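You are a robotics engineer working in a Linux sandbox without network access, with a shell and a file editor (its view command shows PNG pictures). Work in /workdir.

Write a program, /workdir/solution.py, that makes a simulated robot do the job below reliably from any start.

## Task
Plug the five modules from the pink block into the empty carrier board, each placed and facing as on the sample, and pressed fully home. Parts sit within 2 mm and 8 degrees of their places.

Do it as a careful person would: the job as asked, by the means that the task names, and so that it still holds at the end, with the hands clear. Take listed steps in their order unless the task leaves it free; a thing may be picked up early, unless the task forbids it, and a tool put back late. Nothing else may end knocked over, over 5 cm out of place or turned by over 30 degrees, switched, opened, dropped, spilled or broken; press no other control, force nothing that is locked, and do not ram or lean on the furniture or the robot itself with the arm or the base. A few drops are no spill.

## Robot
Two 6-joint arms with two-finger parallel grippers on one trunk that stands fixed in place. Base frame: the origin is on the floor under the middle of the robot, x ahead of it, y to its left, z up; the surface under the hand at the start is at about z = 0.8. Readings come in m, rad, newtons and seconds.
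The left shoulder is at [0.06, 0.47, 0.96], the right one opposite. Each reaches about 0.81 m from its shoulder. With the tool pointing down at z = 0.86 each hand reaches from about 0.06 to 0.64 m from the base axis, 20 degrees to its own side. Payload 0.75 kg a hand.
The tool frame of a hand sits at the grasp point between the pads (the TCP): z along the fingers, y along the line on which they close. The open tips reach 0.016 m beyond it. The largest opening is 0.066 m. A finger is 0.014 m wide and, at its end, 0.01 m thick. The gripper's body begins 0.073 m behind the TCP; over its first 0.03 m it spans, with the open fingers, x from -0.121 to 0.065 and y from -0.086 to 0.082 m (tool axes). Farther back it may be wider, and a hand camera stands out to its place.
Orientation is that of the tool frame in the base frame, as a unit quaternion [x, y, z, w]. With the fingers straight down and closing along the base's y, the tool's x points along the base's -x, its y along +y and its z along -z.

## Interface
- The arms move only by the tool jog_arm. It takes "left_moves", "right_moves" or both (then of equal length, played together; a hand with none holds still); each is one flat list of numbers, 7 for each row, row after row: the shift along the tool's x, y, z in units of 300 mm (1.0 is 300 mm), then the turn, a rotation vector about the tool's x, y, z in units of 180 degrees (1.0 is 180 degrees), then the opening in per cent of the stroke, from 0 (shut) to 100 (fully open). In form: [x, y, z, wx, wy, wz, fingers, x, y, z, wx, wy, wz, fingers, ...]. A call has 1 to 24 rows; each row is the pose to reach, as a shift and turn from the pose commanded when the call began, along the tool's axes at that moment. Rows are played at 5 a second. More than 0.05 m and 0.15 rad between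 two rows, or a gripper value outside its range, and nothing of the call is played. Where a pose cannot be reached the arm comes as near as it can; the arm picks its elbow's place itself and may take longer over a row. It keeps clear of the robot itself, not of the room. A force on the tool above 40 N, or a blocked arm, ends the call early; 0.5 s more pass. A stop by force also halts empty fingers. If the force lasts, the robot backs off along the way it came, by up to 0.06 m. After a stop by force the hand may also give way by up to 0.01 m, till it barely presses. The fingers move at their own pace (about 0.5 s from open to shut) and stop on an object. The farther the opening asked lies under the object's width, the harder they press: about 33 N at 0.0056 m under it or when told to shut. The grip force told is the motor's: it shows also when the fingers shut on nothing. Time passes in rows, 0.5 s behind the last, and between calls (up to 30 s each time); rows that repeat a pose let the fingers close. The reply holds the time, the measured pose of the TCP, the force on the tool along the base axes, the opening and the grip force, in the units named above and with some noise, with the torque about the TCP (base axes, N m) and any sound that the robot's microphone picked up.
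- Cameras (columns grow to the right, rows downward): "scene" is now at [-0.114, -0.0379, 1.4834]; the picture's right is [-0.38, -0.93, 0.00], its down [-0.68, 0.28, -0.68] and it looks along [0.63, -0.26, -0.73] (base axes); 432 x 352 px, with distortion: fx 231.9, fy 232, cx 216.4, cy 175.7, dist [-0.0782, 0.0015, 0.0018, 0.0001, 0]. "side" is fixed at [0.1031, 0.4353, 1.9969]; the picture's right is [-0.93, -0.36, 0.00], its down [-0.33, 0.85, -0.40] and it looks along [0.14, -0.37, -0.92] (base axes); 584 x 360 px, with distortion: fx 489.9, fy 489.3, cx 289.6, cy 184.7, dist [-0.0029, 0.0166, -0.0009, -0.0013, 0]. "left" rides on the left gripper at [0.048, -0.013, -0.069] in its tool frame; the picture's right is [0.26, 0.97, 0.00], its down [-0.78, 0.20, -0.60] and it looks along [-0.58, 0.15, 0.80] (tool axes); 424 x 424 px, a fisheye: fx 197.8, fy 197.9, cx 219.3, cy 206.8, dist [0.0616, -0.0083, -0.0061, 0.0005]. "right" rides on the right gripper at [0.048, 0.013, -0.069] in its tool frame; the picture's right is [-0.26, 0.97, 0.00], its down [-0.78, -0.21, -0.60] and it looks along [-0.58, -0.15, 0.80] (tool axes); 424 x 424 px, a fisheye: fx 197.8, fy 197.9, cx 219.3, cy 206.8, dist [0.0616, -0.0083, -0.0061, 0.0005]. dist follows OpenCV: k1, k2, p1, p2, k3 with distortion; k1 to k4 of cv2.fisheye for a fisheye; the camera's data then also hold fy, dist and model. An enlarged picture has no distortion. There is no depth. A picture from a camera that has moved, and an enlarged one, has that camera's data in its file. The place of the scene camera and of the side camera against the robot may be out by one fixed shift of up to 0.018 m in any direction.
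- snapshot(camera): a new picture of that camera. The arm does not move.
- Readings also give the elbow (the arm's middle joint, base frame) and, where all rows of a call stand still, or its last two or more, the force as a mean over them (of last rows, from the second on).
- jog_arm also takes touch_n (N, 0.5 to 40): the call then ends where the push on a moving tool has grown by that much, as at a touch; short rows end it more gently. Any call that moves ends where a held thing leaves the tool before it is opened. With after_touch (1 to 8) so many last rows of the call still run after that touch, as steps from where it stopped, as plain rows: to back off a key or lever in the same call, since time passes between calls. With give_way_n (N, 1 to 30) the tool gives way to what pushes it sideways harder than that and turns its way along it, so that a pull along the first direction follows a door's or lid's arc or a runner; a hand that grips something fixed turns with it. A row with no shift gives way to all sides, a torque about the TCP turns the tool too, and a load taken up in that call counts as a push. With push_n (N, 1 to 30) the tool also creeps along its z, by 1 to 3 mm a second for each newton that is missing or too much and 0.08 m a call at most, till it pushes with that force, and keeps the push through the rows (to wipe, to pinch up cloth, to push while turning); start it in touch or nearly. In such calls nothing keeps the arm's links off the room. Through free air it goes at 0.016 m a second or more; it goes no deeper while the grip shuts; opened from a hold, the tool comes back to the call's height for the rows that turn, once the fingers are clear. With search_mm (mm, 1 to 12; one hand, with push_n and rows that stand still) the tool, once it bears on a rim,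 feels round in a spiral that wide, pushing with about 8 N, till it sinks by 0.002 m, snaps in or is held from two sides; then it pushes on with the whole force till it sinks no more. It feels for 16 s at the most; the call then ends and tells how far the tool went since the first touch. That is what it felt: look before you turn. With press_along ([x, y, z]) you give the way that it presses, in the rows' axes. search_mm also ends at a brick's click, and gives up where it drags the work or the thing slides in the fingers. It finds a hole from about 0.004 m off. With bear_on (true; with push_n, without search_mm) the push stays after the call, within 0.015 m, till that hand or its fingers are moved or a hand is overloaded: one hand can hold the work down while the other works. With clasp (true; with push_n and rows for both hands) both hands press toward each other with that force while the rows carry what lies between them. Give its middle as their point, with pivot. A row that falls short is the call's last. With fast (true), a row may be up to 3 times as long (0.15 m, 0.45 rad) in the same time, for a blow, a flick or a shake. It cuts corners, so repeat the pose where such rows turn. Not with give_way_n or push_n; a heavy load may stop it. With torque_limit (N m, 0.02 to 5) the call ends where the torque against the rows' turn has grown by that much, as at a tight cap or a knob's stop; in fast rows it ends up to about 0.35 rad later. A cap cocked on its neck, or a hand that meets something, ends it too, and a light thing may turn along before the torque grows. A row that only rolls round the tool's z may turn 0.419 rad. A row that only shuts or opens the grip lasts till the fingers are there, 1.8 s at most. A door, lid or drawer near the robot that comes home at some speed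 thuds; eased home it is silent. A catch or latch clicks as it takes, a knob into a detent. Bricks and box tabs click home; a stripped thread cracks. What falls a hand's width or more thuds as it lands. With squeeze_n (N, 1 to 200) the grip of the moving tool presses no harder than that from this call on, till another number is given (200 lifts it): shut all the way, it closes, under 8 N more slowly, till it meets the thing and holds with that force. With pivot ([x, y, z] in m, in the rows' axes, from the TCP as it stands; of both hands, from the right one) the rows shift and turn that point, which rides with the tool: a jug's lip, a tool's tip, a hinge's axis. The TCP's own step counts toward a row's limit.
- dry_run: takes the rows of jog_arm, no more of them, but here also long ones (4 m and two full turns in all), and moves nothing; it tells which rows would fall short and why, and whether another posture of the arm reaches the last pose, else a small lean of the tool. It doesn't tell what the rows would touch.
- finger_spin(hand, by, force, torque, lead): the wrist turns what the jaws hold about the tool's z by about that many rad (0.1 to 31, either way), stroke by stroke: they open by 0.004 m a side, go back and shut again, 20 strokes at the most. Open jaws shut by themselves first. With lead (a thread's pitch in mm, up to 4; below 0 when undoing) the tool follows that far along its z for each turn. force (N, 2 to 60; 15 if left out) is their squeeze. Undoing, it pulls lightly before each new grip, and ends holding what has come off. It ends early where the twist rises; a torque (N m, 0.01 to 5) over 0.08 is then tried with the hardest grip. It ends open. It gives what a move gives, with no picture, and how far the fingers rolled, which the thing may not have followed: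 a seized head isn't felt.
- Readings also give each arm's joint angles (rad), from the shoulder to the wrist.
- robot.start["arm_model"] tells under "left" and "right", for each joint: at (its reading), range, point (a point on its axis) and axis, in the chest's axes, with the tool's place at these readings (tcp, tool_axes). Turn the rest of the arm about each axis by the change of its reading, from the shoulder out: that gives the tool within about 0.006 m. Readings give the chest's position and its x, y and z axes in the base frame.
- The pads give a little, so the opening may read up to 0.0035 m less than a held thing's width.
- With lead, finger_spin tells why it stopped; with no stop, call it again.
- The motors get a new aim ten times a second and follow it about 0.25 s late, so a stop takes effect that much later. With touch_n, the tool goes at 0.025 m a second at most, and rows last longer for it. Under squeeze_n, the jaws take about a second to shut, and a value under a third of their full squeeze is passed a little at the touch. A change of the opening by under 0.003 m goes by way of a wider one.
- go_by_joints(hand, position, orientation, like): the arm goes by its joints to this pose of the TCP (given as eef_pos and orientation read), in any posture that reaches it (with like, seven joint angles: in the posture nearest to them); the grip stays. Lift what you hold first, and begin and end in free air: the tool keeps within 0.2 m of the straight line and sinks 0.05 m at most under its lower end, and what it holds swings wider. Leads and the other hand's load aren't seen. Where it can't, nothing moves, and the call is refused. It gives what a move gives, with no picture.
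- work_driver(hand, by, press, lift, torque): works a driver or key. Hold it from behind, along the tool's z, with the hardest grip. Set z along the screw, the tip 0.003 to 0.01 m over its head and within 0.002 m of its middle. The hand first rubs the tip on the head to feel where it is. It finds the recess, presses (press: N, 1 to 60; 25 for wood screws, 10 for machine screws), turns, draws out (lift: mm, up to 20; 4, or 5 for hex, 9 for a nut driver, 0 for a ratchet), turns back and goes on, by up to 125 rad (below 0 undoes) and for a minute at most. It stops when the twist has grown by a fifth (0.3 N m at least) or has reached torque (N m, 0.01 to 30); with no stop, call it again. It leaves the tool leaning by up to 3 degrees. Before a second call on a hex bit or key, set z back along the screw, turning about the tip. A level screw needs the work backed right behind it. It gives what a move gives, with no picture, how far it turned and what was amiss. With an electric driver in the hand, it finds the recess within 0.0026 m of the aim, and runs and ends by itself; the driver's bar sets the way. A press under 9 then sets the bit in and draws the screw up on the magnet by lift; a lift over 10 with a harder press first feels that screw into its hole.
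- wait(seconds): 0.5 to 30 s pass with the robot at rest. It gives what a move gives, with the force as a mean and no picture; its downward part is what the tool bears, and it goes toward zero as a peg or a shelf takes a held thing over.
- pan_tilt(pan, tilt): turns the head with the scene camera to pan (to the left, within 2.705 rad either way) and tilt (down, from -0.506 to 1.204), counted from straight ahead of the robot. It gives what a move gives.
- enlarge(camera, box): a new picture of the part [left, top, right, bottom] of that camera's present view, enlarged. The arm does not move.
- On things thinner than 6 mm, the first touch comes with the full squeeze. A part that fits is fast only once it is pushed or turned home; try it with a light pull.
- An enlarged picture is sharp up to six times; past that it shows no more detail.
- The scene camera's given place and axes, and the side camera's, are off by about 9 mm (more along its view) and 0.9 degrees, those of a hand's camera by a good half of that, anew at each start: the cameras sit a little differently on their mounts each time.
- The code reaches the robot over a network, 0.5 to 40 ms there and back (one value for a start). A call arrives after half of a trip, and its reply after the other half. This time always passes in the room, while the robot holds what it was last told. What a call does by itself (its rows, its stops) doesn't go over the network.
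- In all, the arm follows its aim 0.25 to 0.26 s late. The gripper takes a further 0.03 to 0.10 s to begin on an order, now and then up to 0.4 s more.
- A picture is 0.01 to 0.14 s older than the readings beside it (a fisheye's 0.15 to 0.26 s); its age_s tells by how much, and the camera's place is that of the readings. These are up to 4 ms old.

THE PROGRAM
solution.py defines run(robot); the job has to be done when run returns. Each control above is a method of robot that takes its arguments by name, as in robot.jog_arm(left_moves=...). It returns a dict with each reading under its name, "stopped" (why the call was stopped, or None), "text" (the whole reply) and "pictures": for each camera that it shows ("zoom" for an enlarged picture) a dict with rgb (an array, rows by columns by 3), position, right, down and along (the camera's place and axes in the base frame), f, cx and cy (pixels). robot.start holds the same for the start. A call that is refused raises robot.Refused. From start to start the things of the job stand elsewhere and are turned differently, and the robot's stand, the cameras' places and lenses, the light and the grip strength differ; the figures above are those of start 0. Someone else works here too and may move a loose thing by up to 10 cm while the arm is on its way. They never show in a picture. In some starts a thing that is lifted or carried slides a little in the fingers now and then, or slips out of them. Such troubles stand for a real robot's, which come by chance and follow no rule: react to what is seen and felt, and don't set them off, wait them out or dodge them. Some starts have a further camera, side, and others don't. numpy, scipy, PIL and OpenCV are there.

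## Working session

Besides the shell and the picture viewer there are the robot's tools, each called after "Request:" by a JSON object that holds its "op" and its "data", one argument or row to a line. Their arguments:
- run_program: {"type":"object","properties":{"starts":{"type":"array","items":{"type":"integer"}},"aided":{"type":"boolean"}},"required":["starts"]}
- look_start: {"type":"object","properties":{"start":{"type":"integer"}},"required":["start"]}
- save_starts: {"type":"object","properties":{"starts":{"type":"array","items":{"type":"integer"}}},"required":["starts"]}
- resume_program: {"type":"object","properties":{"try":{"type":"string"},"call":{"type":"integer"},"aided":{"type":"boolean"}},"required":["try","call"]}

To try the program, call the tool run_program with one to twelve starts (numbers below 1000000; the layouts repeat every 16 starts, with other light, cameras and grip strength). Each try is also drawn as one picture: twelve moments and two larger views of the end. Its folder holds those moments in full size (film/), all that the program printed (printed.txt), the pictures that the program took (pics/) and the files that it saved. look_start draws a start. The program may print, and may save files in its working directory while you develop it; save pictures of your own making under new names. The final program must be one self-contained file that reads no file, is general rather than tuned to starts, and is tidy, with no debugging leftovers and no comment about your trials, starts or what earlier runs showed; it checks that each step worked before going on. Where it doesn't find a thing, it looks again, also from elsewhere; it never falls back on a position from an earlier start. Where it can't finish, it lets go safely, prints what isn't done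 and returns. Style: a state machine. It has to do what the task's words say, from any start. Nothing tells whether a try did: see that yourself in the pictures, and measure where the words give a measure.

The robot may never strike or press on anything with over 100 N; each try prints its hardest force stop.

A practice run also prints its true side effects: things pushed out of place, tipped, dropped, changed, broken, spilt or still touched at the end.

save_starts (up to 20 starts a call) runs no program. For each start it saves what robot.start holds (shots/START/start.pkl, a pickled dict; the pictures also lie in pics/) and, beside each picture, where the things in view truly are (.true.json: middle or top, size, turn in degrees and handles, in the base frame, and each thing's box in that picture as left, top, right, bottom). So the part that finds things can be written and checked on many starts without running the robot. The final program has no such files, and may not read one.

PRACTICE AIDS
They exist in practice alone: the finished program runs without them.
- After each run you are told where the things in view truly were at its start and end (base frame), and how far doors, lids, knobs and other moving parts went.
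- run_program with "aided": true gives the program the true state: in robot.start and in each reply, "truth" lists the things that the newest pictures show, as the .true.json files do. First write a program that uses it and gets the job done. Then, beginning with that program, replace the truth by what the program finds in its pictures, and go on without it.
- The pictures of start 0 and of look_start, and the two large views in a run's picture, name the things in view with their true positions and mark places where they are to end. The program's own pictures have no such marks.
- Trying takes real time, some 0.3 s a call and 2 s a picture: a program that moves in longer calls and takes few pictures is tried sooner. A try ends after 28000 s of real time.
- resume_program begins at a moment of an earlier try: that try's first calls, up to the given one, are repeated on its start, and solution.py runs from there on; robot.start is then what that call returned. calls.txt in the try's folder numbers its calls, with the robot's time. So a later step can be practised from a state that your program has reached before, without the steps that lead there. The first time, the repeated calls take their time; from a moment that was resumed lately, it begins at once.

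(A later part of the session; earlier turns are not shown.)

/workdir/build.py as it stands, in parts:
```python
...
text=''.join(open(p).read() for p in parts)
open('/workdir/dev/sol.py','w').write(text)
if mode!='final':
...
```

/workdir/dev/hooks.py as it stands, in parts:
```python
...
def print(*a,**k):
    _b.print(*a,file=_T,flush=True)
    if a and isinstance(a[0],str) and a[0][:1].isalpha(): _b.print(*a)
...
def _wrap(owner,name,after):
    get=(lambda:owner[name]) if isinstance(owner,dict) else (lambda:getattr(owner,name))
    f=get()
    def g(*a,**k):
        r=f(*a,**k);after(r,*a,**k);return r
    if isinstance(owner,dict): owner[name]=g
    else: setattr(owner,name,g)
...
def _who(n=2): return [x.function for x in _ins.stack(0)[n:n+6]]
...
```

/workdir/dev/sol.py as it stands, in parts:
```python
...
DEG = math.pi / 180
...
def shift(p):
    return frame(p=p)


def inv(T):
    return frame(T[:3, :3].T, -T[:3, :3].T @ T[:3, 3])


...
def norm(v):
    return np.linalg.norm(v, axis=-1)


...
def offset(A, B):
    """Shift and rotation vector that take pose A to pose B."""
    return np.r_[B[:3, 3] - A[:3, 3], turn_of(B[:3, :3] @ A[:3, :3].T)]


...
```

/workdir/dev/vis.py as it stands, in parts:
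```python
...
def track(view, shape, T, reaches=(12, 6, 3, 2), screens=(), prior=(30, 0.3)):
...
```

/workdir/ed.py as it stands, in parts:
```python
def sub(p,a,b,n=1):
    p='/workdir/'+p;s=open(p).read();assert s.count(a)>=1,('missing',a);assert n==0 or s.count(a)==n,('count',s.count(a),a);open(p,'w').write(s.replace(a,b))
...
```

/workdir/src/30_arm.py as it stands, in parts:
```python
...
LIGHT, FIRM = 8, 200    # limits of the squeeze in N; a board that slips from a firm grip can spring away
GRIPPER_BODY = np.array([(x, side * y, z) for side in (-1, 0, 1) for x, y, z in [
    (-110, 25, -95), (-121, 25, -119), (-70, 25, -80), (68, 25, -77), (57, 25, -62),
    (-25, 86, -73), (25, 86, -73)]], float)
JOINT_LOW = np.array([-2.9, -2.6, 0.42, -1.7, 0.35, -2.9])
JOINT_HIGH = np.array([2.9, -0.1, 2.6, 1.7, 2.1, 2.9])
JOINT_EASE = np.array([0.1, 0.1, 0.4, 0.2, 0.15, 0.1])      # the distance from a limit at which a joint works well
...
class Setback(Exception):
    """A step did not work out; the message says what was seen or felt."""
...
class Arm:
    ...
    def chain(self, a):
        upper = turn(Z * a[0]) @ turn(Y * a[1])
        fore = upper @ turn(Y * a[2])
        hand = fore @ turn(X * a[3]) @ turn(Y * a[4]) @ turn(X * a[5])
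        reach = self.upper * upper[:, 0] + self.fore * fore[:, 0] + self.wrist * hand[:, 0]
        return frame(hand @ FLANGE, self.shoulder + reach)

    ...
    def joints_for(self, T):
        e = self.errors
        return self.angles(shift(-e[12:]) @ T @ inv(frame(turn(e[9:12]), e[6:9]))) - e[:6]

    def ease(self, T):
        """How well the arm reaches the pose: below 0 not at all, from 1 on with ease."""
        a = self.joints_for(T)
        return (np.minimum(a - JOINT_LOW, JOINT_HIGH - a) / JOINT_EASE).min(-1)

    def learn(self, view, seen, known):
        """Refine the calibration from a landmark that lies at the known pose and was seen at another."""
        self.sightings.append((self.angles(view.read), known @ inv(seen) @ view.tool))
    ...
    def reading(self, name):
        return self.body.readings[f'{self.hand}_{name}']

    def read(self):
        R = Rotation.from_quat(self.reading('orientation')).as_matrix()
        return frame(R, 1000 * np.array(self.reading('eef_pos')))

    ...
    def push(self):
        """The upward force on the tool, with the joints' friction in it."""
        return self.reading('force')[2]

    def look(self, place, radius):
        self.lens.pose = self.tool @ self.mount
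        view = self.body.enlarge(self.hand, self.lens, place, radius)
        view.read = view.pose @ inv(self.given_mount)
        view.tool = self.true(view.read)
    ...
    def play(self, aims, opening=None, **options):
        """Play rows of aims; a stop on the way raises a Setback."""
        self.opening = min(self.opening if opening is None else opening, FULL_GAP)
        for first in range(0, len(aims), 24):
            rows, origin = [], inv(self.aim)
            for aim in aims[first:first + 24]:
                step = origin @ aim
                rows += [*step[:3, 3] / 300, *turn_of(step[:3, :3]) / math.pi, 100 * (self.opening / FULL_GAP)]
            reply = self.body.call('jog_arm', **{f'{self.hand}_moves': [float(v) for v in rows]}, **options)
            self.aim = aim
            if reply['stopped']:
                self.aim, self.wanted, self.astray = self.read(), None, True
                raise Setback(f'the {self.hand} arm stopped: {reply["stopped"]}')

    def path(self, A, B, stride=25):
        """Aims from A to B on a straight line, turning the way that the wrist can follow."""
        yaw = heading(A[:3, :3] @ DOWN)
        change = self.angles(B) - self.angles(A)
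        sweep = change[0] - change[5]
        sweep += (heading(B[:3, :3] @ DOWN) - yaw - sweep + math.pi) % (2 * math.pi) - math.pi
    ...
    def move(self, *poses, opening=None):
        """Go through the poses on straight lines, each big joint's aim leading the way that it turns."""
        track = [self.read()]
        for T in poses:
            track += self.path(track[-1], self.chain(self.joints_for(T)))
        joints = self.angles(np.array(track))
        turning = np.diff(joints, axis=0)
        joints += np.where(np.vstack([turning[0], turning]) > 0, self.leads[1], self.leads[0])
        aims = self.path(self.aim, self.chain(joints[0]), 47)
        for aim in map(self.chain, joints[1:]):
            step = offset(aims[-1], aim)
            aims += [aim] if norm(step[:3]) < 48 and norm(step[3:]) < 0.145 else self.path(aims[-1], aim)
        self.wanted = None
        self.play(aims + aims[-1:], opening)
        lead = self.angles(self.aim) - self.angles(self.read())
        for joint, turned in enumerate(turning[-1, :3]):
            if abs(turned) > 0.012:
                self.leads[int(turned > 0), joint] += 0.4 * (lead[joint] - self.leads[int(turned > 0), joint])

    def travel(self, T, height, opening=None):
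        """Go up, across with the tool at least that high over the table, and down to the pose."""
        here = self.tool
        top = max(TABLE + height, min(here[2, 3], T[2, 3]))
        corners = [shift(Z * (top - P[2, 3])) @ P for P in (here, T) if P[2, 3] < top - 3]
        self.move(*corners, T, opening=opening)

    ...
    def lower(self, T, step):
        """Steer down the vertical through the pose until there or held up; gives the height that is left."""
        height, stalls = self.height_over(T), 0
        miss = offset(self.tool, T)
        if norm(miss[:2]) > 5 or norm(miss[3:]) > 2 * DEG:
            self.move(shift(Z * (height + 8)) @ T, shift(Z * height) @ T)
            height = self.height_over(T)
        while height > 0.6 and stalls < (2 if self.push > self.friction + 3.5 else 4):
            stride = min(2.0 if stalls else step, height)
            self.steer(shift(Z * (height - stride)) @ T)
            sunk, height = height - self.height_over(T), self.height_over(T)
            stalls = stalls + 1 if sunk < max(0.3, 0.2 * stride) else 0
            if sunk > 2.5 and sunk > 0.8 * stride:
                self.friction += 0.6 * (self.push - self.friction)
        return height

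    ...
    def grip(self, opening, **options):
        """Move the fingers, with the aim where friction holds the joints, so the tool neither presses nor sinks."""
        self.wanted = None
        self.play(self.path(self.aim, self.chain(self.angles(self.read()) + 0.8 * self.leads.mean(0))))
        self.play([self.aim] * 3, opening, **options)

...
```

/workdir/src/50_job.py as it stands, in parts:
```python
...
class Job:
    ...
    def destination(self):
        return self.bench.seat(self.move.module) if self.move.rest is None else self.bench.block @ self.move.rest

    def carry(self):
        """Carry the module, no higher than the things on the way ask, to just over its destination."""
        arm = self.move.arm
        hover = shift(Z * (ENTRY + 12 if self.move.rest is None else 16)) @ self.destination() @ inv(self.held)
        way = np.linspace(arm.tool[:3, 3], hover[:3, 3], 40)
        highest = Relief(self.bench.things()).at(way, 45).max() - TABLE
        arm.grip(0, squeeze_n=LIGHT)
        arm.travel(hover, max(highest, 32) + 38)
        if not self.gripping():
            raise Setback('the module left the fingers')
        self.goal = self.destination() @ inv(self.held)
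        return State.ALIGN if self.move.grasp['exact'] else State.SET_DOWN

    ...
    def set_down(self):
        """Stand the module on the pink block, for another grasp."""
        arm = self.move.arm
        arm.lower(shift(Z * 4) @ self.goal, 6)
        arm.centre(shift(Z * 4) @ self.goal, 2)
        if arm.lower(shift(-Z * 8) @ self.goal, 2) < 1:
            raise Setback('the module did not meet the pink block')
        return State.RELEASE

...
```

```bash
cd /workdir && cat dev/tp.py dev/brief.sh; cat ed.py; cat /tmp/c.py /tmp/f.py
```

```text
from dbg import *
from layouts import layout
import sys
def bench_of(s):
    d=layout(s);b=Bench();c=1000*np.array(d['pink antistatic block']['centre']);R=turn(-Z*np.pi/2)
    if s==13:c[0]=428
    if s==15:c[:2]=378,-16
    b.carrier=frame(R,(c[0]-6,c[1]+146,812));b.sample=shift((0,170,0))@b.carrier
    t=d['pink antistatic block'];b.block=frame(turn(Z*t['yaw']*DEG),(*1000*np.array(t['centre'][:2]),809))
    for m in MODULES:
        t=[t for n,t in d.items() if m.name in n and 'module' in n][0];b.facing[m]=0
        R=turn(Z*t['yaw']*DEG)@turn(X*t.get('tilt',0)*DEG);z=1000*t['foot_top_z'][0]+m.shape.height(R)
        b.loose[m]=frame(R,np.array([*1000*np.array(t['centre'][:2]),z])-R@m.shape.middle)
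    return b
def describe(mv,b):
    G=mv.grasp['pose'];P=b.loose[mv.module];Q=b.seat(mv.module) if mv.rest is None else b.block@mv.rest
    ax=('Y' if abs(G[1,1])>.5 else 'X')+('rough' if not mv.grasp['exact'] else 'plug' if mv.grasp['width'] not in mv.module.size else '');f=lambda T:'%d/%.2f'%(angle(T[:3,2],-Z)/DEG*np.sign(T[2,0]+1e-6),mv.arm.joints_for(T)[2])
    return '%s %s%s c%.1f g%.1f %s>%s %s'%(mv.module.colour[:3],mv.arm.hand[0].upper(),ax,mv.cost,mv.grasp['cost'],f(P@G),f(Q@G),'' if mv.rest is None else 'REST%d'%(angle(mv.rest[:3,2],Z)/DEG))
if __name__=='__main__':
  for s in (map(int,sys.argv[1:]) if sys.argv[1:] else range(16)):
    class R:start=pickle.load(open(f'/workdir/shots/{s}/start.pkl','rb'))
    body=Body(R);arms=[Arm(body,h) for h in('left','right')];b=bench_of(s);out=[];t0=time.time()
    job=Job(R);job.bench=b
    for k in range(14):
        if not b.loose:break
        if job.plan() is not State.APPROACH:out.append('STUCK');break
        mv=job.move;out.append(describe(mv,b))
        if mv.rest is None: del b.loose[mv.module];b.mounted[mv.module]=mv.module.seat()
        else:
            P=b.block@mv.rest
            if 10<angle(P[:3,2],Z)/DEG<20:P=frame(turn(Z*heading(P)),(*P[:2,3],821))
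            b.loose[mv.module]=P
    print(s,'%.0fs'%(time.time()-t0),' | '.join(out),flush=True)
#!/bin/bash
# brief.sh RUN : moves and setbacks
for r in "$@"; do f=/workdir/runs/$r/trace.txt; [ -f $f ] || f=/workdir/runs/$r/printed.txt
echo "== $r"; awk '/^\[/{s=$1" "$2" "$3} /^   move/{if(s~/PLAN/)print s,$0} /^[a-zA-Z]/{print s,"!!",$0}' $f | cut -c1-150; done
def sub(p,a,b,n=1):
    p='/workdir/'+p;s=open(p).read();assert s.count(a)>=1,('missing',a);assert n==0 or s.count(a)==n,('count',s.count(a),a);open(p,'w').write(s.replace(a,b))
def between(p,a,b,new):
    p='/workdir/'+p;s=open(p).read();i=s.index(a);j=s.index(b,i+1) if b else len(s);open(p,'w').write(s[:i]+new+s[j:])
import glob,re,numpy as np
n=0
for f in sorted(glob.glob('runs/*/trace.txt')):
    st=None;g=None;mv=None;run=f.split('/')[1]
    for l in open(f):
        m=re.match(r'\[(\d+) t\d+\] (\w+) ?(\w*)',l)
        if m: st=m[2];call=m[1]
        if l.startswith('   move') and st!='ALIGN':mv=l.strip()[5:]
        m=re.match(r'   gap (\S+) held \[(.*)\]',l)
        if m:g=np.array(m[2].split(),float);first=True;continue
        m=re.match(r'   held \[(.*?)\]',l)
        if m and g is not None:
            h=np.array(m[1].split(),float);n+=1
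            if np.linalg.norm(h[3:])>6.5 or np.linalg.norm(h[:3])>6: print(run,int(run.split('start')[1])%16,call,mv,h,'' if first else 'later')
            first=False
        if 'left the fingers' in l or 'not show in the fingers' in l: print(run,int(run.split('start')[1])%16,call,mv,l.strip())
print(n)
import glob,re,numpy as np
for lo,hi in(('016','030'),('030','099')):
  H=[]
  for f in sorted(glob.glob('runs/0*/trace.txt')):
    if not 'runs/'+lo<=f<'runs/'+hi:continue
    first=False
    for l in open(f):
        if l.startswith('   gap'):first=True
        m=re.match(r'   held \[(.*?)\]',l)
        if m and first:H.append(np.array(m[1].split(),float));first=False
  H=np.array(H);print(len(H));print(np.percentile(H,[1,5,25,50,75,95,99],axis=0).round(1));print([(abs(H[:,3])>t).mean().round(3) for t in(2,3,4,6)])
```

```bash
cd /workdir/dev && cp -r ../src src_032 && python3 tp.py > /tmp/plans_old.txt 2>&1; cat > /tmp/e.py <<'E'
import sys; sys.path[:0]=['/workdir','/workdir/dev']
from ed import *
sub('src/30_arm.py',"JOINT_LOW =","PLINTH_FRONT, PLINTH_TOP = 215.0, 850.0     # of the robot's own stand, with room for the arm's errors\nJOINT_LOW =")
sub('src/30_arm.py','''        a = self.joints_for(T)
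        return (np.minimum(a - JOINT_LOW, JOINT_HIGH - a) / JOINT_EASE).min(-1)
''','''        a = self.joints_for(T)
        x, z = (T[..., axis, :3] @ GRIPPER_BODY.T + T[..., axis, 3:] for axis in (0, 2))
        room = np.maximum(x - PLINTH_FRONT, z - PLINTH_TOP).min(-1)
        return np.minimum((np.minimum(a - JOINT_LOW, JOINT_HIGH - a) / JOINT_EASE).min(-1), room / 20)
''')
sub('src/30_arm.py','''        return self.reading('force')[2]
''','''        return self.reading('force')[2]

    @property
    def bearing(self):
        return self.push > self.friction + 3.5
''')
sub('src/30_arm.py',"(2 if self.push > self.friction + 3.5 else 4)","(2 if self.bearing else 4)")
sub('src/30_arm.py','''            if reply['stopped']:
                self.aim, self.wanted, self.astray = self.read(), None, True
                raise Setback(f'the {self.hand} arm stopped: {reply["stopped"]}')
''','''            if reply['stopped']:
                self.lose_track(f'stopped: {reply["stopped"]}')
            if 'out of reach' in reply['text']:
                self.lose_track('cannot go so far')

    def lose_track(self, why):
        self.aim, self.wanted, self.astray = self.read(), None, True
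        raise Setback(f'the {self.hand} arm {why}')
''')
sub('src/30_arm.py','''        self.play(aims + aims[-1:], opening)
''','''        self.play(aims + aims[-1:], opening)
        if not self.astray and norm(offset(self.tool, poses[-1])[:3]) > 25:
            self.lose_track('did not arrive')
''')
sub('src/50_job.py','''        if arm.lower(shift(-Z * 8) @ self.goal, 2) < 1:
''','''        left = arm.lower(shift(-Z * 8) @ self.goal, 2)
        if left < 1 or (left > 14 and not arm.bearing):
''')
sub('src/50_job.py','''        arm = self.move.arm
        arm.grip(0, squeeze_n=LIGHT)
        arm.travel(shift(Z * 20)''','''        arm = self.move.arm
        self.failures[self.move.module].append((arm.hand, self.destination() @ inv(self.held)))
        arm.grip(0, squeeze_n=LIGHT)
        arm.travel(shift(Z * 20)''')
E
python3 /tmp/e.py && cd .. && python3 build.py final && cd dev && python3 tp.py > /tmp/plans_new.txt 2>&1; sed -E 's/^([0-9]+) [0-9]+s/\1/' /tmp/plans_old.txt > /tmp/a; sed -E 's/^([0-9]+) [0-9]+s/\1/' /tmp/plans_new.txt > /tmp/b; diff /tmp/a /tmp/b; cut -d' ' -f1,2 /tmp/plans_new.txt | tr '\n' ' '
```

```text
1c1
< 0 blu LY c3.0 g1.5 0/0.96>0/1.24  | yel RY c1.7 g0.0 18/0.82>18/1.00  | gre RY c5.9 g0.0 24/1.48>24/0.89  | pur RY c5.7 g0.0 0/1.76>0/1.03 REST0 | pur LY c0.7 g0.0 -12/0.88>-12/1.34  | red RY c5.7 g0.0 29/1.28>29/0.67 
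---
> 0 blu LY c3.0 g1.5 0/0.96>0/1.24  | yel RY c1.7 g0.0 18/0.82>18/1.00  | pur RY c5.7 g0.0 0/1.76>0/1.03 REST0 | pur LY c0.7 g0.0 -12/0.88>-12/1.34  | gre RY c6.1 g2.5 18/1.47>18/0.75  | red RY c5.7 g0.0 29/1.28>29/0.67 
10c10
< 8 blu LY c0.0 g0.0 0/1.02>0/1.05  | gre RY c6.4 g0.0 29/2.02>29/0.74  | pur RY c7.8 g0.0 -12/0.76>-12/0.85 REST0 | pur LY c1.8 g0.0 -18/0.79>-18/1.21  | yel LY c9.0 g0.0 -17/0.75>-18/0.79 REST0 | yel RY c1.9 g0.0 18/0.87>18/0.77  | red RY c6.7 g0.0 0/1.50>0/0.81 REST0 | red LY c1.6 g0.0 -18/0.85>-18/0.96 
---
> 8 blu LY c0.0 g0.0 0/1.02>0/1.05  | gre RY c6.4 g0.0 -29/2.02>-29/0.74  | pur RY c7.8 g0.0 -12/0.76>-12/0.85 REST0 | pur LY c1.8 g0.0 -18/0.79>-18/1.21  | yel LY c9.0 g0.0 -17/0.75>-18/0.79 REST0 | yel RY c1.9 g0.0 18/0.87>18/0.77  | red RY c6.7 g0.0 0/1.50>0/0.81 REST0 | red LY c1.6 g0.0 -18/0.85>-18/0.96 
0 7s plan: the 1 3s 2 19s 3 2s 4 23s 5 11s 6 15s 7 10s 8 24s 9 29s 10 10s 11 4s 12 3s 13 8s 14 16s 15 19s 
```

```bash
cd /workdir && cat > /tmp/e.py <<'E'
import sys; sys.path[:0]=['/workdir','/workdir/dev']
from ed import *
sub('src/30_arm.py',"norm(offset(self.tool, poses[-1])[:3]) > 25","norm(offset(self.read(), track[-1])[:3]) > 25")
E
python3 /tmp/e.py; cat >> dev/hooks.py <<'E'
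def _arr(r,arm,*poses,**k):
    m=offset(arm.read(),arm.chain(arm.joints_for(poses[-1])))
    print('     arrive %.1f %.1f'%(norm(m[:3]),norm(m[3:])/DEG),_who(3)[:2])
_wrap(Arm,'move',_arr)
E
bash dev/brief.sh 032_start67 031_start67; python3 /tmp/c.py | tail -22; python3 /tmp/f.py; cat /tmp/plans_new.txt; python3 build.py dev
```

```text
== 032_start67
[54 t96] PLAN    move blue RY c1.9 g0.0 d5.5 6/0.79>6/1.01 
[56 t113] GRASP !! grasp (screen): the fingers were held up 8.5 mm above the grasp
[68 t126] PLAN    move green RY c0.0 g0.0 d5.5 0/1.02>0/0.91 
[109 t172] PLAN    move purple RY c0.8 g0.0 d5.5 11/0.94>12/0.80 
[154 t230] PLAN    move yellow RY c0.0 g0.0 d5.5 0/1.95>0/1.13 
[191 t270] PLAN    move blue RX c12.5 g1.0 d5.5 -2/0.55>34/1.82 REST1
[233 t321] INSPECT !! inspect (screen): the module is not where it was
[239 t331] PLAN    move red RY c1.0 g0.0 d5.5 -12/2.15>-12/0.87 
[241 t341] GRASP !! grasp (thumbstick): the fingers closed to 0.0 mm
[269 t368] PLAN    move red RX c4.4 g1.0 d5.5 -20/2.04>18/0.82 
[271 t382] GRASP !! grasp (thumbstick): the fingers closed to 16.8 mm
[292 t403] SEARCH !! search: the thumbstick module is not to be seen
[359 t607] PLAN    move blue RYplug c40.1 g0.0 d5.5 0/1.69>1/1.52 REST178
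[362 t628] GRASP !! grasp (screen): the fingers closed to 0.0 mm
[378 t653] SEARCH !! search: the thumbstick module is not to be seen
[445 t861] PLAN    move blue RYplug c40.1 g0.0 d5.5 -1/1.74>1/1.52 REST178
[448 t881] APPROACH !! approach (screen): the module is not where it was
[456 t904] PLAN    move blue RYplug c40.1 g0.0 d5.5 -1/1.75>1/1.48 REST178
[461 t933] GRASP !! grasp (screen): the fingers closed to 0.0 mm
[482 t965] PLAN    move blue RYplug c40.1 g0.0 d5.5 1/1.78>1/1.53 REST178
[484 t978] PLAN    move blue RXplug c42.8 g1.0 d5.5 -7/1.76>-4/1.54 REST178
[486 t998] GRASP !! grasp (screen): the fingers closed to 0.0 mm
[503 t1027] PLAN    move blue RYplug c40.2 g0.0 d5.5 4/1.97>1/1.49 REST178
[505 t1041] GRASP !! grasp (screen): the fingers closed to 0.3 mm
[527 t1073] PLAN    move blue RYplug c40.2 g0.0 d5.5 -3/1.95>1/1.49 REST178
[529 t1086] GRASP !! grasp (screen): the fingers closed to 0.1 mm
[546 t1114] PLAN    move blue RYplug c40.9 g0.0 d5.5 -12/2.10>-12/1.64 REST178
[570 t1166] ALIGN !! align (screen): the pink block does not show under the module
[575 t1172] ALIGN !! align (screen): the pink block does not show under the module
[602 t1209] CHECK !! Not plugged in: screen, thumbstick.
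[602 t1209] CHECK !! wall 1114 cpu 367 pictures 129
== 031_start67
[52 t94] PLAN    move blue RY c1.9 g0.0 d5.5 6/0.79>6/1.01 
[52 t94] APPROACH !! approach (screen): the module is not where it was
[59 t125] PLAN    move blue RX c6.2 g2.5 d2.5 32/0.77>0/0.88 
[71 t146] CARRY !! drop injected at 0.7 blue [400.  -1. 849.]
[71 t146] CARRY !! carry (screen): injected
[83 t167] PLAN    move blue RX c7.4 g2.5 d2.5 33/1.33>0/0.88 
[120 t216] PLAN    move green RY c0.0 g0.0 d5.5 0/1.02>0/0.91 
[134 t236] CARRY !! drop injected at 1.0 green [401. -39. 845.]
[134 t236] CARRY !! carry (radio): injected
[158 t272] PLAN    move purple RY c0.9 g0.0 d5.5 11/0.94>12/0.80 
[167 t285] CARRY !! drop injected at 0.1 purple [489. -96. 852.]
[167 t285] CARRY !! carry (controller): injected
[181 t311] PLAN    move yellow RY c0.0 g0.0 d5.5 0/1.95>0/1.13 
[216 t352] PLAN    move green RY c0.0 g0.0 d5.5 0/1.51>0/0.91 
[229 t367] PLUG_IN !! plug_in (radio): the module did not snap home
[289 t414] PLAN    move purple RY c0.9 g0.0 d5.5 11/0.92>12/0.80 
[322 t460] PLAN    move red RY c0.9 g0.0 d5.5 -12/2.16>-12/0.87 
[363 t500] CHECK !! All five modules are plugged in as on the sample.
[363 t500] CHECK !! wall 578 cpu 48 pictures 55
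018_start38 6 243 green RY c0.7 g0.0 d5.5 -11/1.30>-12/0.87 [-0.5 -0.   1.  -5.9 -0.6 -2.8] later
023_start50 2 123 yellow RY c3.4 g0.0 d5.5 -23/1.64>-24/0.74 [-3.5 -0.3  5.8 -0.6 17.3 -0.2] 
023_start53 5 238 green RY c6.9 g0.0 d5.5 -12/0.81>-12/1.26 REST0 [ 2.7  0.  -1.   8.   0.3 -1.6] 
023_start57 9 453 green RX c13.9 g1.0 d5.5 26/1.30>-29/1.11 REST0 [-2.9 -1.   5.6  1.9 -2.6  1.2] 
023_start63 15 316 purple RXplug c32.2 g1.0 d5.5 38/1.21>-50/0.85 REST100 [ 2.4  0.   0.2 -6.4 -0.2 -2.8] 
029_start310009 9 116 green RY c4.5 g0.0 d5.5 -27/1.14>-29/0.76 [-1.5  1.3 -4.7 -5.1 -7.8 -2.8] 
029_start310009 9 148 green RY c2.9 g0.0 d5.5 11/0.93>-29/0.76 [ 0.1  0.5 -6.  -1.9 -5.1 -1.2] 
030_start310009 9 92 blue LY c1.8 g0.0 d5.5 -11/0.68>-12/0.89 [-4.2 -0.  -3.4 -7.5 -0.1  1.9] 
030_start310009 9 443 red LY c1.6 g0.0 d5.5 17/0.85>18/1.51 [ 2.7  0.1 -2.2 -6.4 -0.1 -2.7] 
030_start33 1 257 yellow LY c0.0 g0.0 d5.5 0/1.31>0/1.65 [  0.1   0.   -1.6 -13.6  -1.    0.2] 
031_start64 0 81 yellow RY c2.0 g0.0 d5.5 -17/0.75>-17/0.88 [ -1.   -0.3  -4.4 -15.3  -0.4   5.4] 
031_start64 0 583 green LY c0.8 g0.0 d5.5 6/0.75>6/0.80 [ 2.2  0.4 -2.1 28.5  0.3  2.9] 
031_start67 3 141 green RY c0.0 g0.0 d5.5 0/1.02>0/0.91 [-4.7  0.   9.1 -3.6 15.7  0.2] 
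031_start70 6 236 green RY c7.1 g1.5 d2.5 0/1.50>0/0.53 [ 0.7 -0.2  0.3  1.2  7.2  1.8] 
031_start73 9 434 red LY c4.9 g0.0 d5.5 -30/0.75>-29/0.79 [-0.   0.7  3.6 -1.7  7.1 -0.9] 
031_start73 9 512 blue RYplug c32.2 g0.0 d5.5 40/1.29>-53/1.54 REST84 [ -6.   -0.5   3.7   0.9 -23.5  -0.4] later
031_start75 11 58 blue LY c1.0 g0.0 d5.5 6/0.71>6/1.36 [ 1.  -0.1 -3.6 -8.8  3.1 -1.3] 
031_start75 11 118 purple LY c3.0 g0.0 d5.5 23/0.81>24/0.81 [-7.1 -0.   1.6 -8.8 21.5 -3. ] 
031_start78 14 179 yellow LY c3.7 g0.0 d5.5 -23/0.69>-24/1.32 [ 2.3  0.1  6.3 -0.7  7.6 -0.2] 
031_start78 14 372 blue LY c1.6 g0.0 d5.5 12/0.70>12/1.32 [-0.8  0.  -0.3 -9.1  1.7 -2.7] 
032_start67 3 566 blue RYplug c40.9 g0.0 d5.5 -12/2.10>-12/1.48 REST178 [-51.6 -19.7   0.1   4.5  39.1  -6.7] 
681
319
[[-4.3 -1.1 -5.1 -5.8 -6.  -2.6]
 [-3.  -0.6 -3.7 -2.9 -2.3 -1.3]
 [-1.5 -0.2 -2.2 -1.  -0.6 -0.3]
 [-0.5 -0.1 -1.2  0.   0.   0. ]
 [ 0.6  0.2 -0.4  0.8  0.4  0.4]
 [ 2.4  0.5  1.4  2.3  1.6  1.1]
 [ 5.5  0.7  5.8  4.   4.2  1.9]]
[np.float64(0.185), np.float64(0.06), np.float64(0.034), np.float64(0.013)]
181
[[ -5.5  -0.7  -4.9 -10.   -3.8  -2.8]
 [ -3.6  -0.4  -3.5  -3.8  -2.   -1. ]
 [ -1.3  -0.1  -2.   -0.9  -0.6  -0.3]
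 [ -0.2   0.   -1.    0.1   0.    0. ]
 [  0.9   0.2   0.    0.7   0.7   0.4]
 [  2.7   0.4   2.5   2.3   2.9   1.1]
 [  3.7   0.5   5.    3.5  16.9   3. ]]
[np.float64(0.149), np.float64(0.094), np.float64(0.061), np.float64(0.044)]
0 7s blu LY c3.0 g1.5 0/0.96>0/1.24  | yel RY c1.7 g0.0 18/0.82>18/1.00  | pur RY c5.7 g0.0 0/1.76>0/1.03 REST0 | pur LY c0.7 g0.0 -12/0.88>-12/1.34  | gre RY c6.1 g2.5 18/1.47>18/0.75  | red RY c5.7 g0.0 29/1.28>29/0.67 
plan: the keypad module is out of reach
1 3s blu LY c3.0 g1.5 0/1.58>0/1.76  | pur LY c0.0 g0.0 0/0.87>0/1.69  | red LY c0.7 g0.0 -12/0.90>-12/1.77  | gre LX c1.0 g1.0 0/1.15>0/1.49  | STUCK
2 19s blu LY c6.7 g2.2 12/1.07>12/1.29  | gre LX c1.0 g1.0 0/1.41>0/1.10  | yel RY c2.9 g0.0 24/1.64>24/0.82  | pur RY c6.2 g0.0 12/0.74>11/0.94 REST0 | pur LY c0.0 g0.0 0/0.87>0/1.36  | red RY c5.2 g0.0 6/1.36>6/0.87 REST0 | red LY c0.0 g0.0 0/0.88>0/1.60 
3 2s blu RY c1.4 g0.0 6/0.76>6/1.05  | pur RY c0.7 g0.0 11/0.90>12/0.85  | gre RX c1.0 g1.0 0/0.99>0/0.95  | yel RY c0.0 g0.0 0/1.92>0/1.17  | red RY c0.5 g0.0 6/2.06>6/0.77 
4 23s blu LX c6.7 g2.5 -6/0.68>-6/0.92  | pur RY c9.8 g0.0 12/1.54>12/0.89 REST0 | pur LX c4.1 g1.0 -24/0.78>-24/1.11  | gre RX c12.0 g1.0 -12/0.74>-12/0.90 REST0 | gre LY c4.8 g0.0 -24/0.78>-24/0.77  | yel RY c17.1 g0.0 -29/0.55>-29/0.66 REST0 | yel LY c3.5 g0.0 24/0.72>24/1.02  | red LY c20.1 g0.5 -36/0.49>-36/1.00 REST0 | red LY c3.5 g0.0 24/0.72>24/1.35 
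5 11s blu LY c0.0 g0.0 0/0.86>0/1.39  | yel LY c0.0 g0.0 0/1.36>0/1.18  | pur RY c3.8 g0.0 24/1.67>24/0.70  | gre RY c6.9 g0.0 -12/0.82>-12/1.34 REST0 | gre LX c1.2 g1.0 -6/0.89>-6/0.97  | red LY c0.0 g0.0 0/0.91>0/1.57 
6 15s blu RX c3.8 g2.0 -6/1.56>-6/0.80  | pur RY c2.4 g0.0 18/1.65>18/0.71  | gre RY c5.1 g1.5 0/1.51>0/0.68  | red RY c7.4 g0.0 -12/0.85>-12/1.11 REST0 | red RY c1.6 g0.0 18/1.52>18/0.84  | yel LY c19.1 g0.0 18/0.93>32/0.50 REST14 | yel RY c0.0 g0.0 0/1.29>0/0.97 
7 10s blu RY c0.7 g0.0 12/1.78>12/0.89  | yel RY c0.0 g0.0 0/1.91>0/0.90  | pur LY c1.8 g1.0 6/0.77>6/0.77  | gre LY c9.6 g0.0 -24/0.89>-24/0.88 REST0 | gre RX c1.7 g1.0 -6/1.17>-6/0.75  | red RY c2.2 g0.0 -18/1.05>-18/0.73 
8 24s blu LY c0.0 g0.0 0/1.02>0/1.05  | gre RY c6.4 g0.0 -29/2.02>-29/0.74  | pur RY c7.8 g0.0 -12/0.76>-12/0.85 REST0 | pur LY c1.8 g0.0 -18/0.79>-18/1.21  | yel LY c9.0 g0.0 -17/0.75>-18/0.79 REST0 | yel RY c1.9 g0.0 18/0.87>18/0.77  | red RY c6.7 g0.0 0/1.50>0/0.81 REST0 | red LY c1.6 g0.0 -18/0.85>-18/0.96 
9 29s blu RY c10.0 g1.5 0/1.28>1/0.77 REST1 | blu LY c1.7 g0.0 -18/0.82>-18/1.33  | gre RY c6.4 g0.0 29/1.12>29/0.74  | yel LX c12.0 g1.0 -24/0.84>-24/0.80 REST0 | yel LY c3.0 g0.0 -18/0.66>-18/1.15  | pur RX c19.6 g2.7 -36/0.61>-36/1.44 REST0 | pur LY c1.6 g0.0 -18/0.83>-18/1.21  | red RX c22.6 g1.0 -29/1.24>31/1.08 REST40 | red RX c9.8 g1.0 22/1.07>-18/1.25 REST0 | red LY c1.6 g0.0 -18/0.85>-18/0.95 
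10 10s blu LY c0.9 g0.0 12/0.79>12/1.27  | pur LY c0.0 g0.0 0/0.84>0/1.36  | gre LX c2.5 g1.0 0/1.25>0/1.11  | yel RY c2.9 g0.0 24/0.99>24/0.82  | red RY c6.5 g0.0 -12/0.71>-12/1.00 REST0 | red LY c0.0 g0.0 0/0.87>0/1.60 
11 4s blu LY c1.1 g0.0 -11/0.75>-12/1.37  | gre LX c1.1 g1.0 0/1.38>0/0.82  | pur LY c3.8 g0.0 24/0.76>24/0.71  | yel LY c5.4 g0.0 -29/0.68>-29/1.43  | red LX c17.2 g4.0 -36/0.46>-36/1.85 
12 3s blu LY c0.0 g0.0 0/1.33>0/1.76  | yel LY c0.0 g0.0 0/1.22>0/1.61  | gre LY c1.9 g0.0 0/1.71>0/1.49  | pur LX c3.1 g1.0 -18/0.73>-18/1.89  | red LX c6.5 g3.5 0/1.31>0/1.90 
13 8s blu LX c5.6 g2.5 -6/0.83>-6/1.35  | pur LY c0.0 g0.0 0/0.92>0/1.15  | gre LX c1.0 g1.0 0/1.09>0/0.86  | yel RY c5.1 g0.0 30/1.44>29/0.72  | red RY c16.2 g0.5 -36/0.54>-36/0.92 REST0 | red LY c0.7 g0.0 -12/0.90>-12/1.56 
14 16s gre LX c1.8 g1.0 -12/1.05>-12/0.81  | red LX c5.6 g2.5 -18/0.86>-18/1.48  | blu RY c11.8 g0.0 -29/0.72>-30/0.84 REST1 | blu LY c1.7 g0.0 -18/0.81>-18/1.33  | yel LY c6.6 g1.5 -24/0.60>-24/1.25  | pur RY c6.7 g0.0 0/1.33>0/0.81 REST0 | pur LY c1.6 g0.0 -18/0.85>-18/1.21 
15 19s blu RX c7.0 g1.0 11/1.02>13/1.14 REST1 | blu LY c0.2 g0.0 -6/0.88>-6/1.36  | gre LX c1.2 g1.0 -6/1.49>-6/1.19  | pur RY c5.2 g0.0 0/1.69>0/0.86 REST0 | pur LY c0.2 g0.0 -6/0.88>-6/1.43  | red LY c1.2 g1.0 -6/0.83>-6/1.67  | yel LX c38.3 g5.5 -20/1.29>18/0.95 REST0 | yel LY c0.0 g0.0 0/0.89>0/1.26 
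```

Request:
{"op": "run_program", "data": {
  "starts": [67,33,17,44,57,63],
  "aided": true
}}

```text
start 67: the program ran to its end; ended at 453 s after 323 calls; force stops 0; side effects: none; picture: runs/034_start67/film.png
truly, at the start (base frame, m): purple controller module middle [0.495, -0.103, 0.808], turned 170.0 degrees; green radio module middle [0.501, -0.178, 0.808], turned -15.0 degrees; red thumbstick module middle [0.321, -0.274, 0.819], turned -164.0 degrees; blue screen module middle [0.45, -0.046, 0.807], turned -92.0 degrees; yellow keypad module middle [0.377, -0.342, 0.81], turned -99.0 degrees; white trackball middle [0.452, -0.319, 0.818], turned -56.0 degrees; black parts tray middle [0.452, -0.319, 0.808], turned -56.0 degrees; pink antistatic block middle [0.378, -0.166, 0.804], turned -90.0 degrees; small green lead board middle [0.63, -0.25, 0.804], turned -90.0 degrees; flux brush middle [0.55, -0.1, 0.808], turned -90.0 degrees; solder reel middle [0.697, -0.38, 0.813], turned -90.0 degrees
truly, at the end (base frame, m): purple controller module middle [0.403, 0.012, 0.82], turned -90.0 degrees; green radio module middle [0.403, -0.05, 0.82], turned -91.0 degrees; red thumbstick module middle [0.355, 0.035, 0.832], turned -90.0 degrees; blue screen module middle [0.355, -0.01, 0.82], turned -90.0 degrees; yellow keypad module middle [0.355, -0.055, 0.823], turned -90.0 degrees; white trackball middle [0.452, -0.319, 0.818], turned -56.0 degrees; black parts tray middle [0.452, -0.319, 0.808], turned -56.0 degrees; direction pad middle [0.586, -0.637, 0.827], turned to 0.0 degrees (shut 0.0, open 5.0); pink antistatic block middle [0.378, -0.171, 0.804], turned -90.0 degrees; gamepad front shell middle [0.586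, -0.656, 0.814], turned -90.0 degrees; thumbstick cap middle [0.664, -0.62, 0.811], turned -90.0 degrees; small green lead board middle [0.63, -0.25, 0.804], turned -90.0 degrees; solder reel middle [0.697, -0.38, 0.813], turned -90.0 degrees
truly, parts that move: direction pad turns from 0 (shut) to 5 (open) degrees: 0 at the start, 0 to 0 on the way, 0 at the end
grasp (screen): the fingers were held up 6.9 mm above the grasp
approach (radio): the module is not where it was
All five modules are plugged in as on the sample.
wall 370 cpu 50 pictures 53

start 33: the program ran to its end; ended at 358 s after 297 calls; force stops 0; side effects: none; picture: runs/034_start33/film.png
truly, at the start (base frame, m): purple controller module middle [0.457, 0.095, 0.808], turned -111.0 degrees; green radio module middle [0.233, -0.005, 0.808], turned -76.0 degrees; red thumbstick module middle [0.243, -0.087, 0.819], turned 114.0 degrees; blue screen module middle [0.243, 0.091, 0.807], turned -107.0 degrees; yellow keypad module middle [0.355, 0.107, 0.809], turned 131.0 degrees; white trackball middle [0.35, -0.136, 0.818], turned -68.0 degrees; black parts tray middle [0.35, -0.136, 0.808], turned -68.0 degrees; pink antistatic block middle [0.328, 0.034, 0.804], turned -90.0 degrees; flux brush middle [0.5, 0.1, 0.808], turned -90.0 degrees; bench cloth middle [0.573, 0.338, 0.801]; sponge middle [0.6, 0.12, 0.816]; small green lead board middle [0.58, -0.05, 0.804], turned -90.0 degrees; solder reel middle [0.647, -0.18, 0.813], turned -90.0 degrees; iron cord middle [0.75, 0.123, 0.806]; soldering iron middle [0.73, -0.05, 0.828], turned -90.0 degrees; iron rest middle [0.73, -0.068, 0.82], turned -90.0 degrees
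truly, at the end (base frame, m): purple controller module middle [0.353, 0.212, 0.821], turned -90.0 degrees; green radio module middle [0.353, 0.15, 0.82], turned -89.0 degrees; red thumbstick module middle [0.305, 0.235, 0.832], turned -90.0 degrees; blue screen module middle [0.305, 0.19, 0.82], turned -90.0 degrees; yellow keypad module middle [0.305, 0.145, 0.823], turned -90.0 degrees; direction pad middle [0.536, -0.437, 0.827], turned to 0.0 degrees (shut 0.0, open 5.0); gamepad front shell middle [0.536, -0.456, 0.814], turned -90.0 degrees; left rear paddle middle [0.525, -0.573, 0.83], slid to -0.0 (shut 0.0, open 0.001); gamepad back shell middle [0.525, -0.613, 0.821], turned -90.0 degrees; right rear paddle middle [0.525, -0.654, 0.83], slid to -0.0 (shut 0.0, open 0.001); bench cloth middle [0.573, 0.338, 0.801]; thumbstick cap middle [0.614, -0.42, 0.811], turned -90.0 degrees; clear sensor lens middle [0.622, -0.444, 0.806], turned -90.0 degrees; green circuit board middle [0.622, -0.51, 0.803], turned -90.0 degrees; grid mat middle [0.627, -0.5, 0.801], turned -90.0 degrees; right shoulder bumper middle [0.602, -0.587, 0.809], turned -90.0 degrees
truly, parts that move: direction pad turns from 0 (shut) to 5 (open) degrees: 0 at the start, 0 to 0 on the way, 0 at the end; right rear paddle slides from 0 (shut) to 1 (open) mm: -0 at the start, -0 to -0 on the way, -0 at the end; left rear paddle slides from 0 (shut) to 1 (open) mm: -0 at the start, -0 to -0 on the way, -0 at the end
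grasp (screen): the fingers were held up 1.4 mm above the grasp
All five modules are plugged in as on the sample.
wall 314 cpu 30 pictures 49

start 17: the program ran to its end; ended at 362 s after 293 calls; force stops 0; side effects: none; picture: runs/034_start17/film.png
truly, at the start (base frame, m): purple controller module middle [0.457, 0.096, 0.808], turned -111.0 degrees; green radio module middle [0.233, -0.005, 0.808], turned -76.0 degrees; red thumbstick module middle [0.243, -0.086, 0.819], turned 114.0 degrees; blue screen module middle [0.243, 0.091, 0.807], turned -107.0 degrees; yellow keypad module middle [0.355, 0.107, 0.809], turned 131.0 degrees; white trackball middle [0.35, -0.136, 0.818], turned -68.0 degrees; black parts tray middle [0.35, -0.136, 0.808], turned -68.0 degrees; pink antistatic block middle [0.328, 0.034, 0.804], turned -90.0 degrees; small green lead board middle [0.58, -0.05, 0.804], turned -90.0 degrees; flux brush middle [0.5, 0.1, 0.808], turned -90.0 degrees; bench cloth middle [0.573, 0.338, 0.801]; sponge middle [0.6, 0.12, 0.816]; solder reel middle [0.647, -0.18, 0.813], turned -90.0 degrees; soldering iron middle [0.73, -0.05, 0.828], turned -90.0 degrees; iron rest middle [0.73, -0.068, 0.82], turned -90.0 degrees
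truly, at the end (base frame, m): purple controller module middle [0.353, 0.212, 0.82], turned -90.0 degrees; green radio module middle [0.353, 0.15, 0.82], turned -90.0 degrees; red thumbstick module middle [0.305, 0.235, 0.832], turned -90.0 degrees; blue screen module middle [0.305, 0.19, 0.82], turned -90.0 degrees; yellow keypad module middle [0.305, 0.145, 0.823], turned -90.0 degrees; direction pad middle [0.537, -0.437, 0.827], turned to 0.0 degrees (shut 0.0, open 5.0); gamepad front shell middle [0.536, -0.456, 0.814], turned -90.0 degrees; left rear paddle middle [0.525, -0.573, 0.83], slid to -0.0 (shut 0.0, open 0.001); gamepad back shell middle [0.525, -0.613, 0.821], turned -90.0 degrees; right rear paddle middle [0.525, -0.653, 0.83], slid to -0.0 (shut 0.0, open 0.001); bench cloth middle [0.573, 0.338, 0.801]; thumbstick cap middle [0.614, -0.42, 0.811], turned -90.0 degrees; white trackball middle [0.35, -0.136, 0.818], turned -68.0 degrees; clear sensor lens middle [0.623, -0.444, 0.806], turned -90.0 degrees; green circuit board middle [0.623, -0.51, 0.803], turned -90.0 degrees; black parts tray middle [0.35, -0.136, 0.808], turned -68.0 degrees
truly, parts that move: direction pad turns from 0 (shut) to 5 (open) degrees: 0 at the start, 0 to 0 on the way, 0 at the end; right rear paddle slides from 0 (shut) to 1 (open) mm: -0 at the start, -0 to -0 on the way, -0 at the end; left rear paddle slides from 0 (shut) to 1 (open) mm: -0 at the start, -0 to -0 on the way, -0 at the end
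All five modules are plugged in as on the sample.
wall 322 cpu 41 pictures 42

start 44: the program ran to its end; ended at 319 s after 257 calls; force stops 0; side effects: none; picture: runs/034_start44/film.png
truly, at the start (base frame, m): purple controller module middle [0.332, -0.084, 0.808], turned 174.0 degrees; green radio module middle [0.249, 0.125, 0.808], turned 68.0 degrees; red thumbstick module middle [0.353, 0.094, 0.819], turned -159.0 degrees; blue screen module middle [0.238, 0.032, 0.807], turned 1.0 degrees; yellow keypad module middle [0.439, 0.156, 0.81], turned 34.0 degrees; pink antistatic block middle [0.328, 0.034, 0.804], turned -90.0 degrees; white trackball middle [0.449, -0.109, 0.818], turned -88.0 degrees; black parts tray middle [0.449, -0.109, 0.808], turned -88.0 degrees; bench cloth middle [0.573, 0.338, 0.801]; flux brush middle [0.5, 0.1, 0.808], turned -90.0 degrees; sponge middle [0.6, 0.12, 0.816]; small green lead board middle [0.58, -0.05, 0.804], turned -90.0 degrees
truly, at the end (base frame, m): purple controller module middle [0.353, 0.212, 0.82], turned -90.0 degrees; green radio module middle [0.353, 0.15, 0.82], turned -90.0 degrees; red thumbstick module middle [0.305, 0.235, 0.832], turned -90.0 degrees; blue screen module middle [0.305, 0.19, 0.82], turned -90.0 degrees; yellow keypad module middle [0.305, 0.145, 0.823], turned -90.0 degrees; direction pad middle [0.537, -0.437, 0.827], turned to 0.0 degrees (shut 0.0, open 5.0); left rear paddle middle [0.525, -0.573, 0.83], slid to -0.0 (shut 0.0, open 0.001); gamepad front shell middle [0.536, -0.456, 0.814], turned -90.0 degrees; gamepad back shell middle [0.525, -0.613, 0.821], turned -90.0 degrees; bench cloth middle [0.573, 0.338, 0.801]; thumbstick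 cap middle [0.614, -0.42, 0.811], turned -90.0 degrees; green circuit board middle [0.623, -0.51, 0.803], turned -90.0 degrees; right shoulder bumper middle [0.603, -0.587, 0.809], turned -90.0 degrees; grid mat middle [0.627, -0.5, 0.801], turned -90.0 degrees; left shoulder bumper middle [0.619, -0.583, 0.811], turned -90.0 degrees; round silicone pad middle [0.597, -0.631, 0.805], turned -90.0 degrees
truly, parts that move: direction pad turns from 0 (shut) to 5 (open) degrees: 0 at the start, 0 to 0 on the way, 0 at the end; left rear paddle slides from 0 (shut) to 1 (open) mm: -0 at the start, -0 to -0 on the way, -0 at the end
grasp (thumbstick): the fingers were held up 1.8 mm above the grasp
grasp (thumbstick): the fingers were held up 2.2 mm above the grasp
All five modules are plugged in as on the sample.
wall 258 cpu 22 pictures 43

start 57: the program ran to its end; ended at 653 s after 446 calls; force stops 0; side effects: none; picture: runs/034_start57/film.png
truly, at the start (base frame, m): purple controller module middle [0.542, -0.017, 0.808], turned -6.0 degrees; green radio module middle [0.521, -0.139, 0.808], turned 162.0 degrees; red thumbstick module middle [0.317, 0.018, 0.812], turned 19.0 degrees; blue screen module middle [0.336, -0.075, 0.807], turned 110.0 degrees; yellow keypad module middle [0.554, 0.071, 0.81], turned 61.0 degrees; pink antistatic block middle [0.428, -0.066, 0.804], turned -90.0 degrees; white trackball middle [0.525, -0.215, 0.818], turned -62.0 degrees; black parts tray middle [0.525, -0.215, 0.808], turned -62.0 degrees; flux brush middle [0.6, 0.0, 0.808], turned -90.0 degrees
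truly, at the end (base frame, m): purple controller module middle [0.453, 0.112, 0.82], turned -90.0 degrees; green radio module middle [0.453, 0.05, 0.82], turned -90.0 degrees; red thumbstick module middle [0.405, 0.135, 0.832], turned -90.0 degrees; blue screen module middle [0.405, 0.09, 0.82], turned -90.0 degrees; yellow keypad module middle [0.405, 0.045, 0.823], turned -90.0 degrees; direction pad middle [0.636, -0.537, 0.827], turned to 0.0 degrees (shut 0.0, open 5.0); white trackball middle [0.525, -0.215, 0.818], turned -62.0 degrees; black parts tray middle [0.525, -0.215, 0.808], turned -62.0 degrees; gamepad front shell middle [0.636, -0.556, 0.814], turned -90.0 degrees; thumbstick cap middle [0.714, -0.52, 0.811], turned -90.0 degrees; gamepad back shell middle [0.625, -0.713, 0.821], turned -90.0 degrees
truly, parts that move: direction pad turns from 0 (shut) to 5 (open) degrees: 0 at the start, 0 to 0 on the way, 0 at the end
All five modules are plugged in as on the sample.
wall 549 cpu 103 pictures 64

start 63: the program ran to its end; ended at 386 s after 300 calls; force stops 0; side effects: none; picture: runs/034_start63/film.png
truly, at the start (base frame, m): purple controller module middle [0.293, -0.149, 0.808], turned 56.0 degrees; green radio module middle [0.302, 0.086, 0.808], turned -94.0 degrees; red thumbstick module middle [0.272, -0.062, 0.819], turned -69.0 degrees; blue screen module middle [0.353, -0.085, 0.807], turned -21.0 degrees; yellow keypad module middle [0.378, 0.054, 0.809], turned 169.0 degrees; pink antistatic block middle [0.381, -0.011, 0.804], turned -88.0 degrees; white trackball middle [0.402, -0.153, 0.818], turned -103.0 degrees; flux brush middle [0.55, 0.05, 0.808], turned -90.0 degrees; black parts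 tray middle [0.402, -0.153, 0.808], turned -103.0 degrees; sponge middle [0.65, 0.07, 0.816]; bench cloth middle [0.623, 0.288, 0.801]; small green lead board middle [0.63, -0.1, 0.804], turned -90.0 degrees
truly, at the end (base frame, m): purple controller module middle [0.403, 0.162, 0.82], turned -90.0 degrees; green radio module middle [0.403, 0.1, 0.82], turned -90.0 degrees; red thumbstick module middle [0.355, 0.185, 0.832], turned -89.0 degrees; blue screen module middle [0.355, 0.14, 0.82], turned -90.0 degrees; yellow keypad module middle [0.355, 0.095, 0.823], turned -90.0 degrees; direction pad middle [0.586, -0.487, 0.827], turned to 0.0 degrees (shut 0.0, open 5.0); gamepad front shell middle [0.586, -0.506, 0.814], turned -90.0 degrees; white trackball middle [0.402, -0.153, 0.818], turned -103.0 degrees; gamepad back shell middle [0.575, -0.663, 0.821], turned -90.0 degrees; black parts tray middle [0.402, -0.153, 0.808], turned -103.0 degrees; bench cloth middle [0.623, 0.288, 0.801]; thumbstick cap middle [0.664, -0.47, 0.811], turned -90.0 degrees; green circuit board middle [0.672, -0.56, 0.803], turned -90.0 degrees; grid mat middle [0.677, -0.55, 0.801], turned -90.0 degrees
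truly, parts that move: direction pad turns from 0 (shut) to 5 (open) degrees: 0 at the start, 0 to 0 on the way, 0 at the end; right rear paddle slides from 0 (shut) to 1 (open) mm: -0 at the start, -0 to -0 on the way, -0 at the end
All five modules are plugged in as on the sample.
wall 326 cpu 34 pictures 43
```

```bash
cd /workdir && cat runs/034_*/trace.txt | grep arrive | python3 -c "
import sys,numpy as np
L=[l.split(None,3) for l in sys.stdin]
a=np.array([[float(l[1]),float(l[2])] for l in L]);print(len(a),np.percentile(a,[50,90,99,100],axis=0))
for i in np.argsort(-a[:,0])[:8]:print(L[i])
"; bash dev/brief.sh 034_start67 034_start44
```

```text
310 [[ 2.45   0.4  ]
 [ 5.11   0.9  ]
 [11.273  1.4  ]
 [15.2    1.6  ]]
['arrive', '15.2', '1.6', "['travel', 'hand_views']\n"]
['arrive', '11.4', '0.9', "['release', 'g']\n"]
['arrive', '11.4', '0.8', "['back_off', 'recover']\n"]
['arrive', '11.3', '1.3', "['travel', 'hand_views']\n"]
['arrive', '11.0', '0.9', "['release', 'g']\n"]
['arrive', '10.2', '1.1', "['travel', 'hand_views']\n"]
['arrive', '9.1', '0.5', "['release', 'g']\n"]
['arrive', '8.8', '0.6', "['release', 'g']\n"]
== 034_start67
[58 t113] PLAN    move blue RY c1.8 g0.0 d5.5 -6/0.80>-6/1.02 
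[60 t130] GRASP !! grasp (screen): the fingers were held up 6.9 mm above the grasp
[71 t144] PLAN    move blue RY c1.8 g0.0 d5.5 6/0.80>6/1.02 
[115 t186] PLAN    move green RY c0.0 g0.0 d5.5 0/1.03>0/0.92 
[115 t186] APPROACH !! approach (radio): the module is not where it was
[123 t198] PLAN    move purple RY c0.8 g0.0 d5.5 -11/0.94>-12/0.81 
[154 t238] PLAN    move yellow RY c0.0 g0.0 d5.5 0/1.95>0/1.14 
[190 t277] PLAN    move green RY c5.1 g0.0 d5.5 33/1.60>-30/1.40 
[192 t281] PLAN    move red RY c0.9 g0.0 d5.5 6/2.09>6/0.72 
[246 t350] PLAN    move green RX c11.2 g1.0 d5.5 -20/1.41>36/1.01 REST0
[275 t391] PLAN    move green RY c0.0 g0.0 d5.5 0/1.51>0/0.92 
[315 t430] CHECK !! All five modules are plugged in as on the sample.
[315 t430] CHECK !! wall 370 cpu 50 pictures 53
== 034_start44
[43 t74] PLAN    move blue LY c0.0 g0.0 d5.5 0/1.33>0/1.79 
[75 t112] PLAN    move green LY c0.4 g0.0 d5.5 -6/1.64>-6/1.60 
[111 t156] PLAN    move yellow LY c0.0 g0.0 d5.5 0/1.21>0/1.65 
[145 t192] PLAN    move purple LX c3.0 g1.0 d5.5 -17/0.75>-18/1.91 
[182 t229] PLAN    move red LY c4.0 g2.5 d2.5 0/1.31>0/1.92 
[185 t237] GRASP !! grasp (thumbstick): the fingers were held up 1.8 mm above the grasp
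[199 t254] PLAN    move red LY c4.0 g2.5 d2.5 0/1.30>0/1.91 
[201 t259] GRASP !! grasp (thumbstick): the fingers were held up 2.2 mm above the grasp
[213 t272] PLAN    move red LX c6.5 g3.5 d2.5 0/1.31>0/1.92 
[254 t313] CHECK !! All five modules are plugged in as on the sample.
[254 t313] CHECK !! wall 258 cpu 22 pictures 43
```

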